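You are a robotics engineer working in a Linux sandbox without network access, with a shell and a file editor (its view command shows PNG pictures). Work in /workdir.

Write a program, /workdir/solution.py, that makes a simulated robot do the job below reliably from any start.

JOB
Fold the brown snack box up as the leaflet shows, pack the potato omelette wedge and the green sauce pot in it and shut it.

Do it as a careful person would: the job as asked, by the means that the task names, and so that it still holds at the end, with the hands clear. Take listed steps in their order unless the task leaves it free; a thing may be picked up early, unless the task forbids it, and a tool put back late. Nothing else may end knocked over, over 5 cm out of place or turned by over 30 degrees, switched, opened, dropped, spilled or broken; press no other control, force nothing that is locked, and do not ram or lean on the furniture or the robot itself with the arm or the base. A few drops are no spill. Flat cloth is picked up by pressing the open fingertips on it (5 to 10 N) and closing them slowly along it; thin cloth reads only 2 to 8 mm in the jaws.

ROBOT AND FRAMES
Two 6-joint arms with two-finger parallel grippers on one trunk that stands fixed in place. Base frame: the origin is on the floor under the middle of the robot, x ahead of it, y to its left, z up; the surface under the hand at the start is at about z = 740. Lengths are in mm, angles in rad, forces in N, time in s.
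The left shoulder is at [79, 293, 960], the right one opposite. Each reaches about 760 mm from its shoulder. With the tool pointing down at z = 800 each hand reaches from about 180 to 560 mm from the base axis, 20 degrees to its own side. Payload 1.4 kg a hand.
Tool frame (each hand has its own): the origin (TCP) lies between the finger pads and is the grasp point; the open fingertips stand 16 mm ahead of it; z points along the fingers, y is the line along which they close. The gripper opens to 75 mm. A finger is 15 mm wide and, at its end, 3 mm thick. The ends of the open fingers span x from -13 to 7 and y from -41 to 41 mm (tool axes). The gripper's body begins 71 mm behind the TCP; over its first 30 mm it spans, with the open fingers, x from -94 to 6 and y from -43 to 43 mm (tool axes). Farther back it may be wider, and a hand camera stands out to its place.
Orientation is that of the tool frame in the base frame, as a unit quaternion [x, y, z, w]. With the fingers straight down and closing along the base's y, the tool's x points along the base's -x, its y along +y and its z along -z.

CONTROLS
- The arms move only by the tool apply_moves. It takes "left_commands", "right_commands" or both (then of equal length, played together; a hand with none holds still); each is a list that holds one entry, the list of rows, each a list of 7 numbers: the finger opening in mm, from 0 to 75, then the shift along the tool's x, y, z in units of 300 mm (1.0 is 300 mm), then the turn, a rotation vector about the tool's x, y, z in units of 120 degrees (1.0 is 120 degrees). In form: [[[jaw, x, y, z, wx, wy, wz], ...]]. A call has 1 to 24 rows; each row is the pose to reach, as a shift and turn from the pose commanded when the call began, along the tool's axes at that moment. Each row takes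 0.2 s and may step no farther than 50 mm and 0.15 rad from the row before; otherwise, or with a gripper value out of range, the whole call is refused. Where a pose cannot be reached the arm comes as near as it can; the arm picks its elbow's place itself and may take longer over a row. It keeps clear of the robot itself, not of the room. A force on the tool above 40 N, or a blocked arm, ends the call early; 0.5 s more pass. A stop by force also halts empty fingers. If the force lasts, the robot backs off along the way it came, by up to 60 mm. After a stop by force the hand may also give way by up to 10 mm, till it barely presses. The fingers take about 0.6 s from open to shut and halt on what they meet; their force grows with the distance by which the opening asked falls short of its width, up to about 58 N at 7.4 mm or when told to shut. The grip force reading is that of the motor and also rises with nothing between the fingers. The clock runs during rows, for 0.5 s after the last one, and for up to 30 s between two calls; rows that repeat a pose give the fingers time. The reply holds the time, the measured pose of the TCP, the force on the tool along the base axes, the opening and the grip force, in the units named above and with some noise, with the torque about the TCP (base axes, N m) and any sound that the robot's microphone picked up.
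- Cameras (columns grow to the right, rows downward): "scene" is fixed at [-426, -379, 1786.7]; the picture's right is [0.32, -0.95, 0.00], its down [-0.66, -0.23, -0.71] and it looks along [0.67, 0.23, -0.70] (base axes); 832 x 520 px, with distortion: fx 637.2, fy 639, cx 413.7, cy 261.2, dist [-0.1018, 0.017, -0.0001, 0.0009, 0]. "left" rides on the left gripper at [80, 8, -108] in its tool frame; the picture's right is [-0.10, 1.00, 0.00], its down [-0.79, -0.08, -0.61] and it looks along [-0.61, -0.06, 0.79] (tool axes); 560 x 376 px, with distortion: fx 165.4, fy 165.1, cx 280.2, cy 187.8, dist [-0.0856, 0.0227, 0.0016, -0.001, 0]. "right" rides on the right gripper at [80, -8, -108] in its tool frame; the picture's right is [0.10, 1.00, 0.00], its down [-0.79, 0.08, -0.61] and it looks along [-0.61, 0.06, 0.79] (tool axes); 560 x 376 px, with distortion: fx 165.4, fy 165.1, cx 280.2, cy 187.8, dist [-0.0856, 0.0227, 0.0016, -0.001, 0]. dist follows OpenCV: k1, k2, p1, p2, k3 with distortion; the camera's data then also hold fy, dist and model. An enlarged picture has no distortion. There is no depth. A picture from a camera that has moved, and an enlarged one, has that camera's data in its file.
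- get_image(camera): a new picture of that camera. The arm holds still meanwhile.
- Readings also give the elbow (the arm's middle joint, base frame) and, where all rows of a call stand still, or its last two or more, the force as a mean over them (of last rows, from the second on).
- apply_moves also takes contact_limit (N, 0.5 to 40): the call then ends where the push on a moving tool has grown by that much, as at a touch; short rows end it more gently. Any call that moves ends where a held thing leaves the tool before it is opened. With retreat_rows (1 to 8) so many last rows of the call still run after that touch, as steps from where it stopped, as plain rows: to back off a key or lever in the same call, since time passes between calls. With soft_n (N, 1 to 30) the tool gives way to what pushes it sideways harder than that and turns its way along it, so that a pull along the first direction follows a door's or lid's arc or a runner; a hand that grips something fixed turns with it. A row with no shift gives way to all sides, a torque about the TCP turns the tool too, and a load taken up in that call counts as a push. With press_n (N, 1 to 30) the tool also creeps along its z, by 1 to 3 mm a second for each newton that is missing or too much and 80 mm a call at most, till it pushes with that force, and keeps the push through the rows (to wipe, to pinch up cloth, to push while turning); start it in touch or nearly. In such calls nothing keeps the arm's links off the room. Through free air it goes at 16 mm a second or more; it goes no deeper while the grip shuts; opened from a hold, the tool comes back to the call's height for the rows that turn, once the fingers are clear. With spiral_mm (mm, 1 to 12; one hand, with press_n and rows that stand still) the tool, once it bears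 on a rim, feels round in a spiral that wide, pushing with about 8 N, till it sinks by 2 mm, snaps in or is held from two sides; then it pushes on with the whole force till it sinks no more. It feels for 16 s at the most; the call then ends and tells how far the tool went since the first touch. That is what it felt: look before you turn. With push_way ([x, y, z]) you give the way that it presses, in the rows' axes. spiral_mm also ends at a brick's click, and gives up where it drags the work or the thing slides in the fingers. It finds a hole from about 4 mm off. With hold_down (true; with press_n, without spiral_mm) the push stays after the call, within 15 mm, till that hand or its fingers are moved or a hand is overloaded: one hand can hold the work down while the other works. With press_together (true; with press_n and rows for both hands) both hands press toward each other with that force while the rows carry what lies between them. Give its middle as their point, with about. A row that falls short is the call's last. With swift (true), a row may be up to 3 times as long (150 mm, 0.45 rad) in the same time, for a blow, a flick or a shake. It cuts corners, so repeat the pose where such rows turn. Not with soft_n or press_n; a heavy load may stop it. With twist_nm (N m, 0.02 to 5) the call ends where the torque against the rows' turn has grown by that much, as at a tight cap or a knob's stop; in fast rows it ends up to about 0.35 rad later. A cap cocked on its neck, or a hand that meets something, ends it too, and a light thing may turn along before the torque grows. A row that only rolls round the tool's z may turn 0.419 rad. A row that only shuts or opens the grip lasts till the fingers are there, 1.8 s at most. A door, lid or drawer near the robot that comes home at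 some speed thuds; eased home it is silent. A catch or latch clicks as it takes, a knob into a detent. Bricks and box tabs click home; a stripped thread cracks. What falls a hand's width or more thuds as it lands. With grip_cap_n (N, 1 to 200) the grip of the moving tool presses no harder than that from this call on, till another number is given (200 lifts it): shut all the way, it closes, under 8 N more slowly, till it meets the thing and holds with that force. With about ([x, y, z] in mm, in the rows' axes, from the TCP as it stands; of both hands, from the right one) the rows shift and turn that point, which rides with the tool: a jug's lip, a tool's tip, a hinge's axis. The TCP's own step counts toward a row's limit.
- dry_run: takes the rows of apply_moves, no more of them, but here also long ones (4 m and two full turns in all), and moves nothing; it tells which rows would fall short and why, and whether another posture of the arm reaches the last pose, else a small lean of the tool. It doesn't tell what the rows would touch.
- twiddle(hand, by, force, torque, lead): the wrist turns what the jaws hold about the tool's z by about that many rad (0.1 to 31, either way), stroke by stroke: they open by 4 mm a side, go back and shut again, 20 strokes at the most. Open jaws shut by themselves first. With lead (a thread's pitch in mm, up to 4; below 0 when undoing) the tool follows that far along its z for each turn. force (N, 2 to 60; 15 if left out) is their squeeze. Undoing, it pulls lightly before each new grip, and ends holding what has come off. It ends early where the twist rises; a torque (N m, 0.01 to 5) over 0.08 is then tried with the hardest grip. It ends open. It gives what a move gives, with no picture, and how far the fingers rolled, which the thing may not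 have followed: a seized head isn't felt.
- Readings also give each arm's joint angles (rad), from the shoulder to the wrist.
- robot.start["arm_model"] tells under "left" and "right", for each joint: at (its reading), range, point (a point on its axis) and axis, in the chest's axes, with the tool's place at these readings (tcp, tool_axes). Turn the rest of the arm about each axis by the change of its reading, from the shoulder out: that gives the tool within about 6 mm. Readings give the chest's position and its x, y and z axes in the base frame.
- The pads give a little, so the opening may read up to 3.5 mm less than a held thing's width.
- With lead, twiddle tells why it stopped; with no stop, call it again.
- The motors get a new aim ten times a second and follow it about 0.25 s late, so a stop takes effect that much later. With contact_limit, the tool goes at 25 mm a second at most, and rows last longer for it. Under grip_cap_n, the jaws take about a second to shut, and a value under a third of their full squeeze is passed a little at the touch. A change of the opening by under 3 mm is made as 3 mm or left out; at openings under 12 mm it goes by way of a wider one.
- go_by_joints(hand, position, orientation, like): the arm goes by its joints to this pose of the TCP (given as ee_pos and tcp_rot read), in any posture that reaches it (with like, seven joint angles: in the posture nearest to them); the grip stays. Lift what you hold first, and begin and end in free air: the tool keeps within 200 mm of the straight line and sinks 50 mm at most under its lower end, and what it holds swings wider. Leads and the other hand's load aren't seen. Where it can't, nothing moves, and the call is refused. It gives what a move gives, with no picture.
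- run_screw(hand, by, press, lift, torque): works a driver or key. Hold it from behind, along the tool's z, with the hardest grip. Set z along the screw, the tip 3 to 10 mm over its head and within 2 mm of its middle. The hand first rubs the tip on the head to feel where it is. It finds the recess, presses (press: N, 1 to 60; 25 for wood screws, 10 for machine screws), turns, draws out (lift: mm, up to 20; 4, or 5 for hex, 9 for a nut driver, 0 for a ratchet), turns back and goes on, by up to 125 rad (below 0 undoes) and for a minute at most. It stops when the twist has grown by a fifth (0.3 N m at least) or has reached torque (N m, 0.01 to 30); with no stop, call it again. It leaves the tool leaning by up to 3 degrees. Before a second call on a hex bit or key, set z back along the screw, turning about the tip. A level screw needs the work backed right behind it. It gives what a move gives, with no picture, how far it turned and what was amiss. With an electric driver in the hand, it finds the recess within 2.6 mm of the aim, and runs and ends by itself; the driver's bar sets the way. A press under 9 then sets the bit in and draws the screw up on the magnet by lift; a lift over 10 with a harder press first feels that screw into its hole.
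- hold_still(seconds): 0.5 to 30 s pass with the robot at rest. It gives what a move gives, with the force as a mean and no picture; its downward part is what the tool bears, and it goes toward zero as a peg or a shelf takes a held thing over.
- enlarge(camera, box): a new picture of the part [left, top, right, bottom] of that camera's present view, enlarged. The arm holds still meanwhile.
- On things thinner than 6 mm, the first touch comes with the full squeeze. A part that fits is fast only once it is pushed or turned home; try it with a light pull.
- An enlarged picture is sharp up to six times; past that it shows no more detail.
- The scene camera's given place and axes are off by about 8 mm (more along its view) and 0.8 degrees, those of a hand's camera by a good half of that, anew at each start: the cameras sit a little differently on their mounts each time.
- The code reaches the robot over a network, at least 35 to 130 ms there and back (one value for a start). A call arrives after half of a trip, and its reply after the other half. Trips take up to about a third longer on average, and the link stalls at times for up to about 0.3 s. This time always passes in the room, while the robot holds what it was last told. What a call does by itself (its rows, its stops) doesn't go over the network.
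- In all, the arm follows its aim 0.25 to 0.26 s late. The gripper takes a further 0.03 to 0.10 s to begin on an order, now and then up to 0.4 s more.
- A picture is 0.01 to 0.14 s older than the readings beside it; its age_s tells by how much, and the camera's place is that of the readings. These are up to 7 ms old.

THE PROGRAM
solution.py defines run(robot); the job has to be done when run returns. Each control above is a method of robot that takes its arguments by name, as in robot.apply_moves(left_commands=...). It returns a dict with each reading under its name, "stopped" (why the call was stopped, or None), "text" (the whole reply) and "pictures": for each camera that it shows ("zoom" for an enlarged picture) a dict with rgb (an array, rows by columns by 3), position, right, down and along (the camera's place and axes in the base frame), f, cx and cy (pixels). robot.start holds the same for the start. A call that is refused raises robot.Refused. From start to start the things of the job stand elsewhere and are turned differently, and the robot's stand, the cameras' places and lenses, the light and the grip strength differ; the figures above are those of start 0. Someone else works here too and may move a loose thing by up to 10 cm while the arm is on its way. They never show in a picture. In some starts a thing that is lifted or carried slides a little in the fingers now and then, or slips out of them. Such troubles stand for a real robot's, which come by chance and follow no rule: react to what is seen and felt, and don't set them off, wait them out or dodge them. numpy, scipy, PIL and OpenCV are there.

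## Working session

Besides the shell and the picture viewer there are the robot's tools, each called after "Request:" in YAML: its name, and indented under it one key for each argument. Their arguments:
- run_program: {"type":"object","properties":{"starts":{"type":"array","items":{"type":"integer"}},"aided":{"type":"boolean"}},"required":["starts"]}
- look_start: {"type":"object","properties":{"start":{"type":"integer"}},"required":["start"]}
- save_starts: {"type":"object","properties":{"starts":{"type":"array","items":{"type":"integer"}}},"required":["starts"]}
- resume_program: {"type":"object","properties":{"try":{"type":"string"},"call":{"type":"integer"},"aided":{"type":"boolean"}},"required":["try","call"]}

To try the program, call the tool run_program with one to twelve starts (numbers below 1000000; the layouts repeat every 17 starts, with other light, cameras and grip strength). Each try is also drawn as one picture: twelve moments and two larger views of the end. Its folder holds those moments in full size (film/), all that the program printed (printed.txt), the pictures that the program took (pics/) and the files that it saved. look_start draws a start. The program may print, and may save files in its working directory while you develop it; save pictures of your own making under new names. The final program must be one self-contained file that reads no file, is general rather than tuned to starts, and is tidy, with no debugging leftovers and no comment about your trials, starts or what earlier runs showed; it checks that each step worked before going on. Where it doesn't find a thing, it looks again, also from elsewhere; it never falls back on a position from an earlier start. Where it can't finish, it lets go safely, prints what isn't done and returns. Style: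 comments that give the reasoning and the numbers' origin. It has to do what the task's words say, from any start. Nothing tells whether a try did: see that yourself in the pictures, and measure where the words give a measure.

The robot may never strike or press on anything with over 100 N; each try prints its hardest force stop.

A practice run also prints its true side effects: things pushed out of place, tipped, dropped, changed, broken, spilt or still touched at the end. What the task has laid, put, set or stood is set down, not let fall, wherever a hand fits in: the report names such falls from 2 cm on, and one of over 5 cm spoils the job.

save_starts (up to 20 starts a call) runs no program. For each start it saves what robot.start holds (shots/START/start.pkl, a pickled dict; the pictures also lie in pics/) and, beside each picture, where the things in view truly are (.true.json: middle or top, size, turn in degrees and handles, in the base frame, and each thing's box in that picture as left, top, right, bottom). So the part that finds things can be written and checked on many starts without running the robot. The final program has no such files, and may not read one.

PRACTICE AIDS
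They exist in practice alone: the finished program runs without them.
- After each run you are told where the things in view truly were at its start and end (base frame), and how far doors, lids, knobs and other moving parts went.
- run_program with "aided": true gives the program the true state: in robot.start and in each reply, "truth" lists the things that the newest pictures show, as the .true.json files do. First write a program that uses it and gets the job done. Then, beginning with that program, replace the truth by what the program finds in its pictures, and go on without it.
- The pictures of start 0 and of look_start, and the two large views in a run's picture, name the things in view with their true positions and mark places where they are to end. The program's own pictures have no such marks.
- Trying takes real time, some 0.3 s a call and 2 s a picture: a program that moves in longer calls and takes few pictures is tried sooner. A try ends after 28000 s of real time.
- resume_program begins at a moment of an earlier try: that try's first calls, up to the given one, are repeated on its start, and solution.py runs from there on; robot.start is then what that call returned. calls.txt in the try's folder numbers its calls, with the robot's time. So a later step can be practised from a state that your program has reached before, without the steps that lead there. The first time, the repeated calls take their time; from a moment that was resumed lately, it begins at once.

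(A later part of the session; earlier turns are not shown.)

```bash
cd /workdir; ls dev runs | head -120; wc -l dev/*.py
```

```text
dev:
aid.py
base.py
cal.py
calfit.pkl
core.py
e1.py
e10.py
e11.py
e12.py
e13.py
e14.py
e15.py
e16.py
e17.py
e18.py
e19.py
e2.py
e3.py
e4.py
e5.py
e6.py
e7.py
e8.py
e9.py
id1.py
lay.py
mk.sh
mont.py
plan.py
rect.py
sim.py
steps.py
t1.py
t10.py
t11.py
t12.py
t2.py
t3.py
t4.py
t5.py
t6.py
t7.py
t8.py
t9.py
topv.py
vis.py
x1.py

runs:
002_start16
003_start16
004_start16
005_start16
006_start16
007_start16
008_start8
009_start8
010_start8
011_start1
012_start16
012_start4
012_start8
013_start16
014_start4
015_start4
016_start8
017_start4
018_start4
019_start4
020_start4
021_start4
022_start16
023_start16
024_start16
025_start16
025_start8
026_start16
026_start8
027_start16
028_start16
029_start16
030_start16
031_start16
032_start16
033_start16
034_start16
035_start16
036_start16
037_start16
038_start16
039_start16
    29 dev/aid.py
   117 dev/base.py
     1 dev/cal.py
   125 dev/core.py
    20 dev/e1.py
    16 dev/e10.py
     7 dev/e11.py
    30 dev/e12.py
    21 dev/e13.py
    14 dev/e14.py
    18 dev/e15.py
    10 dev/e16.py
    21 dev/e17.py
    12 dev/e18.py
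    11 dev/e19.py
    34 dev/e2.py
    37 dev/e3.py
    26 dev/e4.py
    35 dev/e5.py
    44 dev/e6.py
    23 dev/e7.py
    27 dev/e8.py
    19 dev/e9.py
    22 dev/id1.py
    18 dev/lay.py
    10 dev/mont.py
   132 dev/plan.py
    15 dev/rect.py
    37 dev/sim.py
   201 dev/steps.py
     9 dev/t1.py
    12 dev/t10.py
    11 dev/t11.py
    21 dev/t12.py
    21 dev/t2.py
    31 dev/t3.py
     8 dev/t4.py
    35 dev/t5.py
    47 dev/t6.py
    51 dev/t7.py
    63 dev/t8.py
    11 dev/t9.py
    23 dev/topv.py
   131 dev/vis.py
     9 dev/x1.py
  1615 total
```

```bash
cd /workdir/dev; cat core.py plan.py
```

```text
import math, pickle
import cv2
import numpy as np
np.set_printoptions(precision=1, suppress=True, linewidth=200)
HANDS=('left','right')
TABLE=740.
def unit(v):
    v=np.asarray(v,float); return v/np.linalg.norm(v)
def cross(a,b): return np.array([a[1]*b[2]-a[2]*b[1],a[2]*b[0]-a[0]*b[2],a[0]*b[1]-a[1]*b[0]],float)
def rv(v): return cv2.Rodrigues(np.array(v,float))[0]
def logR(R):
    w=np.array([R[2,1]-R[1,2],R[0,2]-R[2,0],R[1,0]-R[0,1]])/2; s=np.linalg.norm(w); c=(np.trace(R)-1)/2
    if s<1e-4 and c<0: return cv2.Rodrigues(R)[0][:,0]
    return w*(math.atan2(s,c)/s if s>1e-9 else 1)
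def pose(p,R=np.eye(3)):
    T=np.eye(4); T[:3,:3]=R; T[:3,3]=p; return T
def inv(T): return pose(-T[:3,:3].T@T[:3,3],T[:3,:3].T)
def app(T,X): return np.asarray(X,float)@T[:3,:3].T+T[:3,3]
def small(d): return pose(d[:3],rv(d[3:]))
def about(p,w):
    R=rv(w); return pose(p-R@np.asarray(p,float),R)
def square(R):
    U,_,V=np.linalg.svd(np.array(R,float)); return U@V
def axes(z,x):
    z=unit(z); x=np.asarray(x,float); x=unit(x-z*(x@z)); return np.c_[x,cross(z,x),z]
def between(A,B,t): return pose(A[:3,3]+(B[:3,3]-A[:3,3])*t,A[:3,:3]@rv(logR(A[:3,:3].T@B[:3,:3])*t))
def gap(A,B): return np.linalg.norm(A[:3,3]-B[:3,3]),np.linalg.norm(logR(A[:3,:3].T@B[:3,:3]))
def quat(q):
    q=unit(q); s=np.linalg.norm(q[:3]); return rv(q[:3]/max(s,1e-9)*2*math.atan2(s,q[3]))
rad=math.radians
def sind(a): return math.sin(rad(a))
def cosd(a): return math.cos(rad(a))
J6=[0,1,3,4,5,6]
KQ=np.array([80,80,80,10,10,10.]); DQ=np.array([5,11,11,7,4,5.])/1000
FLEX=np.array([0,.52,.42,6,1.1,0])/1000; PLAY=np.array([2.6,.74,.15,.43,1,1])/1000; SAG=np.array([0,2.2,0,2.8,3.8,0])/1000
TIPZ=16.
class Arm:
    """poses are those of the fingertips' middle: tool axes, 16 mm ahead of the TCP"""
    def __init__(s,name,start):
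        s.name=name; m=start['arm_model'][name]; up=np.array([0,0,960.])
        s.q0=np.array(m['at'])[J6]; s.P0=np.array(m['point'])[J6]+up; s.A0=np.array([unit(m['axis'][i]) for i in J6])
        s.lo,s.hi=np.array(m['range'])[J6].T; s.T0=pose(m['tcp']+up,square(m['tool_axes']).T)@pose([0,0,TIPZ])
        s.cal=np.zeros(18); s.way=np.zeros(6); s.read(start)
        p=start['pictures'][name]; s.mount=inv(s.Tr)@pose(p['position'],square([p['right'],p['down'],p['along']]).T)
        s.cmd=s.Tr; s.qd=s.q.copy(); s.des=s.true(); s.jaw=s.opening; s.F=np.zeros(3); s.trim=np.zeros(6); s.synced=False
    def read(s,o):
        n=s.name; s.q=np.array(o[n+'_joint angles'])[J6]; s.Tr=pose(o[n+'_ee_pos'],quat(o[n+'_tcp_rot']))@pose([0,0,TIPZ]); s.opening=o[n+'_opening']; s.force=np.array(o[n+'_ft_force']); s.grip=o[n+'_gripper_force']
    def fk(s,q):
        R=np.eye(3); t=np.zeros(3); P=np.empty((6,3)); A=np.empty((6,3))
        for i in range(6):
            p=s.P0[i]; P[i]=R@p+t; A[i]=R@s.A0[i]; R=R@rv(s.A0[i]*(q[i]-s.q0[i])); t=P[i]-R@p
        return pose(t,R)@s.T0,P,A
    def weight(s,T,P,A):
        at=np.array([(P[1]+P[2])/2,(P[2]+P[3])/2,(P[3]+P[4])/2,P[5],app(T,[-35,0,-106])]); kg=np.array([1.47,.98,.47,.35,.6]); g=np.zeros(6)
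        for i in range(1,6):
            r=kg[i-1:]@(at[i-1:]-P[i]); g[i]=.00981*(r[0]*A[i,1]-r[1]*A[i,0])
        return g
    def stand(s): return pose(s.cal[12:15])@about(s.P0[0],s.cal[15:18]+[0,-.015,0])
    def real(s,q,way):
        g=s.weight(*s.fk(q)); T,P,A=s.fk(q+s.cal[:6]+FLEX*g+SAG*np.tanh(g/.15)-PLAY*way)
        T[:3,3]-=1.7*unit(P[2]-P[1])+1.6*unit(P[3]-P[2])
        B=s.stand()
        return B@T,app(B,P),A@B[:3,:3].T
    def true(s): return s.real(s.q,s.way)[0]@inv(s.fk(s.q)[0])@s.Tr
    def ik(s,T,q,n=20):
        for _ in range(n):
            F,P,A=s.real(q,s.way); e=np.r_[T[:3,3]-F[:3,3],200*logR(T[:3,:3]@F[:3,:3].T)]
            if np.linalg.norm(e)<.03: break
            J=np.c_[np.cross(A,F[:3,3]-P),200*A].T; d=np.linalg.solve(J.T@J+25*np.eye(6),J.T@e)
            q=np.clip(q+d*min(1,.5/(abs(d).max()+1e-9)),s.lo,s.hi)
        return q,np.linalg.norm(e)
    def lever(s,q):
        T,P,A=s.fk(q); return np.cross(A,T[:3,3]-P)/1000
class Rig:
    def __init__(s,robot,start=None):
        s.r=robot; s.o=robot.start; s.arm={h:Arm(h,start or robot.start) for h in HANDS}
        if start:
            for a in s.arm.values(): a.read(s.o); a.cmd=a.Tr; a.qd=a.q.copy(); a.jaw=a.opening
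    def go(s,paths,step=20,turn=.1,hold=1,**kw):
        """paths: hand -> list of pose or (pose, jaw) or (pose, jaw, force)"""
        paths={h:[w if isinstance(w,tuple) else (w,) for w in p] for h,p in paths.items()}
        rows={h:[] for h in paths}
        for ws in zip(*paths.values()):
            k=1
            for h,w in zip(paths,ws):
                d,t=gap(s.arm[h].des,w[0]); k=max(k,math.ceil(d/step-.01),math.ceil(t/turn-.01))
            for h,w in zip(paths,ws):
                a=s.arm[h]; jaw=a.jaw if len(w)<2 or w[1] is None else w[1]; F=np.array(w[2] if len(w)>2 else (0,0,0),float)
                for j in range(1,k+1):
                    q,e=a.ik(between(a.des,w[0],j/k),a.qd)
                    if e>25: raise RuntimeError(f'UNREACH {h} {w[0][:3,3]} {round(e)} {q.round(2).tolist()}')
                    a.way=np.clip(a.way+(q-a.qd)/.002,-1,1); a.qd=q
                    rows[h].append((a.fk(q+a.trim+a.way*DQ+a.lever(q)@(a.F+(F-a.F)*j/k)/KQ)[0],a.jaw+(jaw-a.jaw)*j/k))
                a.des,a.jaw,a.F=w[0],jaw,F
        return s.play(rows,hold,**kw)
    def play(s,rows,hold=0,**kw):
        out={h:[] for h in rows}; last={h:s.arm[h].cmd for h in rows}; back=pose([0,0,-TIPZ])
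        for ws in zip(*rows.values()):
            k=1
            for h,(T,jaw) in zip(rows,ws):
                d,t=gap(last[h]@back,T@back); k=max(k,math.ceil(d/46),math.ceil(t/.14))
            for h,(T,jaw) in zip(rows,ws):
                out[h]+=[(between(last[h],T,(j+1)/k),jaw) for j in range(k)]; last[h]=T
        for h in out: out[h]+=[out[h][-1]]*hold
        n=len(out[h]); size=math.ceil(n/math.ceil(n/24))
        for i in range(0,n,size):
            args={}
            for h in out:
                a=s.arm[h]; D=[(inv(a.cmd@back)@T@back,jaw) for T,jaw in out[h][i:i+size]]
                args[h+'_commands']=[[[float(np.clip(jaw,0,75)),*map(float,d[:3,3]/300),*map(float,logR(d[:3,:3])/rad(120))] for d,jaw in D]]
                a.cmd=out[h][i:i+size][-1][0]
            s.o=s.r.apply_moves(**args,**kw)
            for a in s.arm.values(): a.read(s.o)
            if s.o['stopped'] or 'out of reach' in s.o['text']:
                print('STOP',s.o['stopped'],[l for l in s.o['text'].split('\n') if 'out of reach' in l])
                for h in out: a=s.arm[h]; a.cmd=a.Tr; a.qd=a.q.copy(); a.des=a.true(); a.F=np.zeros(3); a.synced=False
                return False
        return True
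    def sync(s,h):
        """rows are relative to the commanded pose, which is not reported; go_by_joints sets it to a known one"""
        a=s.arm[h]; T=a.cmd@pose([0,0,-TIPZ]); w=logR(T[:3,:3]); t=np.linalg.norm(w)
        try: s.o=s.r.go_by_joints(hand=h,position=T[:3,3].tolist(),orientation=[*(w/t*math.sin(t/2)).tolist(),math.cos(t/2)],like=np.insert(a.q,2,0).tolist())
        except s.r.Refused as e: print('REFUSED',e); return
        for b in s.arm.values(): b.read(s.o)
        a.synced=True
CARD=1.6
def _sym(*half): return [(x,y) for x,y in half]+[(-x,y) for x,y in half[::-1]]
def _side(s):
    wall=[(s*81,-59.6),(s*142.6,-59.6),(s*142.6,59.6),(s*81,59.6)]
    ear=[(s*82.5,59.6),(s*141.2,59.6),(s*141.2,99.5),(s*131.5,118.8),(s*82.5,118.8)]
    return wall[::s],ear[::s]
PANELS={
 'floor':(None,None,None,_sym((81,-62),(81,62))),
 'wall+':('floor',(81,0),(1,0),_side(1)[0]), 'wall-':('floor',(-81,0),(-1,0),_side(-1)[0]),
 'ear+':('wall+',(0,59.6),(0,1),_side(1)[1]), 'ear-':('wall-',(0,59.6),(0,1),_side(-1)[1]),
 'front':('floor',(0,62),(0,1),_sym((82,62),(82,124))),
 'top':('front',(0,124),(0,1),_sym((78.7,124),(78.7,129))),
 'inner':('top',(0,129),(0,1),_sym((78.5,129),(75.5,188.2))),
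 'back':('floor',(0,-62),(0,-1),_sym((80.6,-124),(80.6,-62))),
 'lid':('back',(0,-124),(0,-1),_sym((77.2,-241),(77.2,-124))),
 'flap':('lid',(0,-241),(0,-1),_sym((61.4,-294.6),(73.1,-241))),
}
NAMES=list(PANELS); HINGES=NAMES[1:]
BOUNDS={n:(np.min(p[3],0),np.max(p[3],0)) for n,p in PANELS.items()}
UP=np.array([0,0,1.])
def frames(ang):
    M={'floor':np.eye(4)}
    for n in HINGES:
        par,p,d,_=PANELS[n]; M[n]=M[par]@about([*p,CARD/2],cross([*d,0],UP)*rad(ang.get(n,0)))
    return M
def to_panel(n,T,X):
    c=app(inv(T),X); lo,hi=BOUNDS[n]; d=np.maximum(np.maximum(lo-c[...,:2],c[...,:2]-hi),0)
    return np.sqrt((d*d).sum(-1)+(c[...,2]-CARD/2)**2)-CARD/2
def _hand():
    P=[]
    for z,t,x0,n in((-2,2.4,-6,3),(-8,3.2,-11,3),(-15,4.2,-18,3),(-23,5.6,-25,4),(-32,7.5,-33,4),(-43,11.5,-43,4),(-56,17,-58,4),(-74,23,-92,5)):
        P+=[(x,s*t/2,z,t/2,s/2) for s in(1,-1) for x in np.linspace(x0+t/2,6-t/2,n)]
    P+=[(x,y,-97,14,0) for x in(-82,-44,-6) for y in(-32,0,32)]+[(-44,0,z,31,0) for z in(-125,-155,-190)]
    P+=[(x,0,-138,7,0) for x in(5,25,45,65)]+[(90,0,-136,26,0)]
    return np.array(P)
HAND=_hand(); FINGER=HAND[:,4]!=0; ENDS=HAND[:,2]>-20
def hand_points(T,jaw):
    X=HAND[:,:3]+np.multiply.outer(np.asarray(jaw,float),HAND[:,4])[...,None]*[0,1,0]
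    return X@np.swapaxes(T[...,:3,:3],-1,-2)+T[...,None,:3,3]
RADII=np.r_[HAND[:,3],32,32,36,36,[36]*5,[38]*4]
def solve(a,T):
    """closed-form joints for true poses, how far each is from a limit (mm), and the arm's spheres"""
    s=1 if a.name=='right' else -1; T=inv(a.stand())@T; x,z=T[...,:3,0],T[...,:3,2]
    W=T[...,:3,3]-44*x-182.3*z; d=W-[*a.P0[0][:2],960]; az=np.arctan2(d[...,1],d[...,0])
    out=np.stack([np.cos(az),np.sin(az),0*az],-1); side=np.stack([-np.sin(az),np.cos(az),0*az],-1); dot=lambda u,v:(u*v).sum(-1)
    e=-np.arcsin(np.clip(dot(z,side),-1,1)); f=np.arctan2(dot(z,out),z[...,2])%(2*np.pi); sf,cf=np.sin(f),np.cos(f)
    ex=cf[...,None]*out-sf[...,None]*UP; roll=np.arctan2(dot(x,np.cross(z,ex)),dot(x,ex))
    r=dot(d,out)-20-74*sf; h=d[...,2]-74*cf; L=np.hypot(r,h); u,v=262.3,250.6
    bend=np.arccos(np.clip((L*L-u*u-v*v)/(2*u*v),-1,1)); q2=np.arctan2(r,h)-np.arctan2(v*np.sin(bend),u+v*np.cos(bend)); q3=bend+.24
    q=np.stack([s*az,q2,q3,f-q2-q3,np.pi/2+s*e,s*roll],-1)-a.cal[:6]
    slack=np.minimum(u+v-6-L,(np.minimum(q-a.lo,a.hi-q).min(-1)-.05)*200)
    at=lambda r,h:np.array([*a.P0[0][:2],960])+out*(20+r)[...,None]+UP*h[...,None]
    S,E,K=at(0*r,0*r),at(u*np.sin(q2),u*np.cos(q2)),at(r,h)
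    P=[W+55*ex,W+80*ex,K,K+30*ex]+[E+(K-E)*t for t in(0,.2,.4,.6,.8)]+[S+(E-S)*t for t in(.2,.4,.6,.8)]
    return q,slack,app(a.stand(),np.stack(P,-2))
def spheres(a,T,jaw):
    q,slack,P=solve(a,T); return q,slack,np.concatenate([hand_points(T,jaw*np.ones(T.shape[:-2])),P],-2)
def grid(leans=(0,15,28,40,50),turns=12,rolls=12):
    """tool orientations: lean from straight down, its direction, and the roll"""
    return np.array([rv(rad(l)*np.array([math.sin(b),-math.cos(b),0]))@axes(-UP,[math.cos(r),math.sin(r),0]) for l in leans for b in np.arange(turns if l else 1)*2*np.pi/turns for r in np.arange(rolls)*2*np.pi/rolls])
def poses(P,R):
    P=np.asarray(P,float); T=np.zeros(np.broadcast_shapes(P.shape[:-1],R.shape[:-2])+(4,4)); T[...,:3,:3]=R; T[...,:3,3]=P; T[...,3,3]=1; return T
BIG=np.flatnonzero((RADII>5)|(np.arange(len(RADII))<6))
BULK=RADII.copy(); BULK[len(HAND)-8:len(HAND)-5]=62; BULK[len(HAND):len(HAND)+4]=48,48,68,40
def apart(X,Y):
    """room between two arms' spheres"""
    X,Y,r=X[...,BIG,:],Y[...,BIG,:],BULK[BIG]
    d2=(X*X).sum(-1)[...,:,None]+(Y*Y).sum(-1)[...,None,:]-2*X@np.swapaxes(Y,-1,-2)
    return (np.sqrt(np.maximum(d2,0))-r[:,None]-r).min((-1,-2))-12
def trunk(T):
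    P=np.array([[0,0,-16],[-44,0,-90],[-44,0,-182]])@np.swapaxes(T[...,:3,:3],-1,-2)+T[...,None,:3,3]
    return (P[...,0]-[206,246,240]+np.maximum(P[...,2]-950,0)).min(-1)
class Stuck(Exception): pass
class Planner(Rig):
    def setup(s):
        s.B=np.eye(4); s.ang=dict.fromkeys(HINGES,0.); s.things={}; s.leaflet=None; s.edge=None
    def other(s,h): return s.arm[HANDS[h=='left']]
    def room(s,X,r,B=None):
        """clearance of spheres from the robot's stand and the leaflet"""
        d=abs(X-[5,0,880])-[105,440,25]; c=np.linalg.norm(np.maximum(d,0),axis=-1)+np.minimum(d.max(-1),0)
        c=np.minimum(c,np.hypot(X[...,0],X[...,1])-60)
        if s.leaflet is not None:
            x,y,z=np.moveaxis(app(inv(s.leaflet),X),-1,0)
            d=np.maximum(np.maximum(.452*z-.892*y,.976*(y-193)+.217*z),z-265); w=abs(x)-210
            c=np.minimum(c,np.hypot(np.maximum(d,0),np.maximum(w,0))+np.minimum(np.maximum(d,w),0))
        return c-r
    def margin(s,h,T,jaw,angs=None,touch=(),rival=True,B=None,parts=False):
        """for paths T (choice, step): the least room to spare, in mm"""
        a=s.arm[h]; B=s.B if B is None else B; q,slack,X=spheres(a,T,jaw); n=len(HAND); r=RADII
        jump=abs(np.diff(q,axis=1)).max((1,2),initial=0)
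        M={'reach':np.where(jump>2.5,-99,slack.min(1)),'table':(X[...,2]-r-TABLE)[...,np.r_[~ENDS,[True]*(len(r)-n)]].min((1,2))+2}
        ok=np.flatnonzero(np.minimum(M['reach'],M['table'])>-30); X=X[ok]
        def put(k,v): M[k]=np.minimum(M.get(k,99),np.full(len(T),99.)); M[k][ok]=np.minimum(M[k][ok],v)
        if len(ok):
            put('room',s.room(X[:,:,:-4],r[:-4]).min((1,2))-8); put('trunk',trunk(T[ok]).min(1))
            for k,(p,size) in s.things.items():
                if k not in touch:
                    d=X-p; put(k,(np.hypot(np.maximum(np.hypot(d[...,0],d[...,1])-size,0),np.maximum(d[...,2]-13,0))-r).min((1,2))-4)
            for i in range(T.shape[1]):
                ang=s.ang if angs is None else {**s.ang,**angs[i]}; F=frames(ang)
                for k in HINGES:
                    if F[k][2,2]>.97 and abs(F[k][2,3])<30: continue
                    use=np.r_[~FINGER,[True]*(len(r)-n)] if k in touch else slice(None)
                    put('box',(to_panel(k,B@F[k],X[:,i][:,use])-r[use]).min(1)-1)
            if rival is not None:
                b=s.other(h)
                put('rival',apart(X,spheres(b,b.des,b.jaw)[2]).min(1))
        return M if parts else np.min(list(M.values()),0)
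    def choose(s,h,T,jaw,cost=0,enough=15,what='',**kw):
        """index of the best of the paths T, and its margin"""
        M=s.margin(h,T,jaw,parts=True,**kw); m=np.min(list(M.values()),0)
        i=int(np.argmax(np.minimum(m,enough)+.02*np.minimum(m,60)+4*np.minimum(m,0)-cost))
        if what: print(what,h,'z',(s.B[:3,:3].T@T[i,-1,:3,2]).round(2).tolist(),'x',(s.B[:3,:3].T@T[i,-1,:3,0]).round(2).tolist(),{k:round(v[i]) for k,v in M.items()})
        return i,m[i]
    def home(s,h):
        y=1 if h=='left' else -1
        return pose([300,y*270,1030],axes([.15,0,-1],[-1,0,0]))
    def travel(s,h,T,jaw=None):
        """by the joints to T, over the first way that is clear"""
        a=s.arm[h]; jaw=a.jaw if jaw is None else jaw; lift=lambda T,z:pose([0,0,max(z-T[2,3],0)])@T; best=None
        back=lambda T,z:pose([*(a.P0[0]-T[:3,3])[:2]*.18,0])@lift(T,z); H=s.home(h)
        for via in ([],[lift(a.des,860),lift(T,860)],[lift(a.des,930),lift(T,930)],[back(a.des,900),back(T,900)],[back(a.des,980),back(T,980)],[H],[lift(a.des,900),H,lift(T,900)],[back(a.des,950),H,back(T,950)]):
            K=np.array([a.des,*via,T]); q,slack,_=solve(a,K); q=np.clip(q,a.lo+.03,a.hi-.03); q[:,2]=np.maximum(q[:,2],.5); W=[]
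            for q0,q1 in zip(q,q[1:]):
                k=math.ceil(abs((q1-q0)*[1.6,1.6,1.2,1,1,1]).max()/.12+1e-6); W+=[a.real(q0+(q1-q0)*j/k,a.way)[0] for j in range(1,k+1)]
            W=np.array(W[:-1]+[T])
            M=s.margin(h,W[None],max(jaw,a.jaw),parts=True); M.pop('reach'); m=min(min(v[0] for v in M.values()),W[:,2,3].min()-min(a.des[2,3],T[2,3])+25)
            if best is None or m>best[0]+3: best=m,W,M
            if m>12: break
        if best[0]<0: print('TIGHT travel',h,{k:round(v[0]) for k,v in best[2].items()})
        if not a.synced: s.sync(h)
        return s.go({h:[(W,jaw) for W in best[1]]},step=60,turn=.2,hold=0)
```

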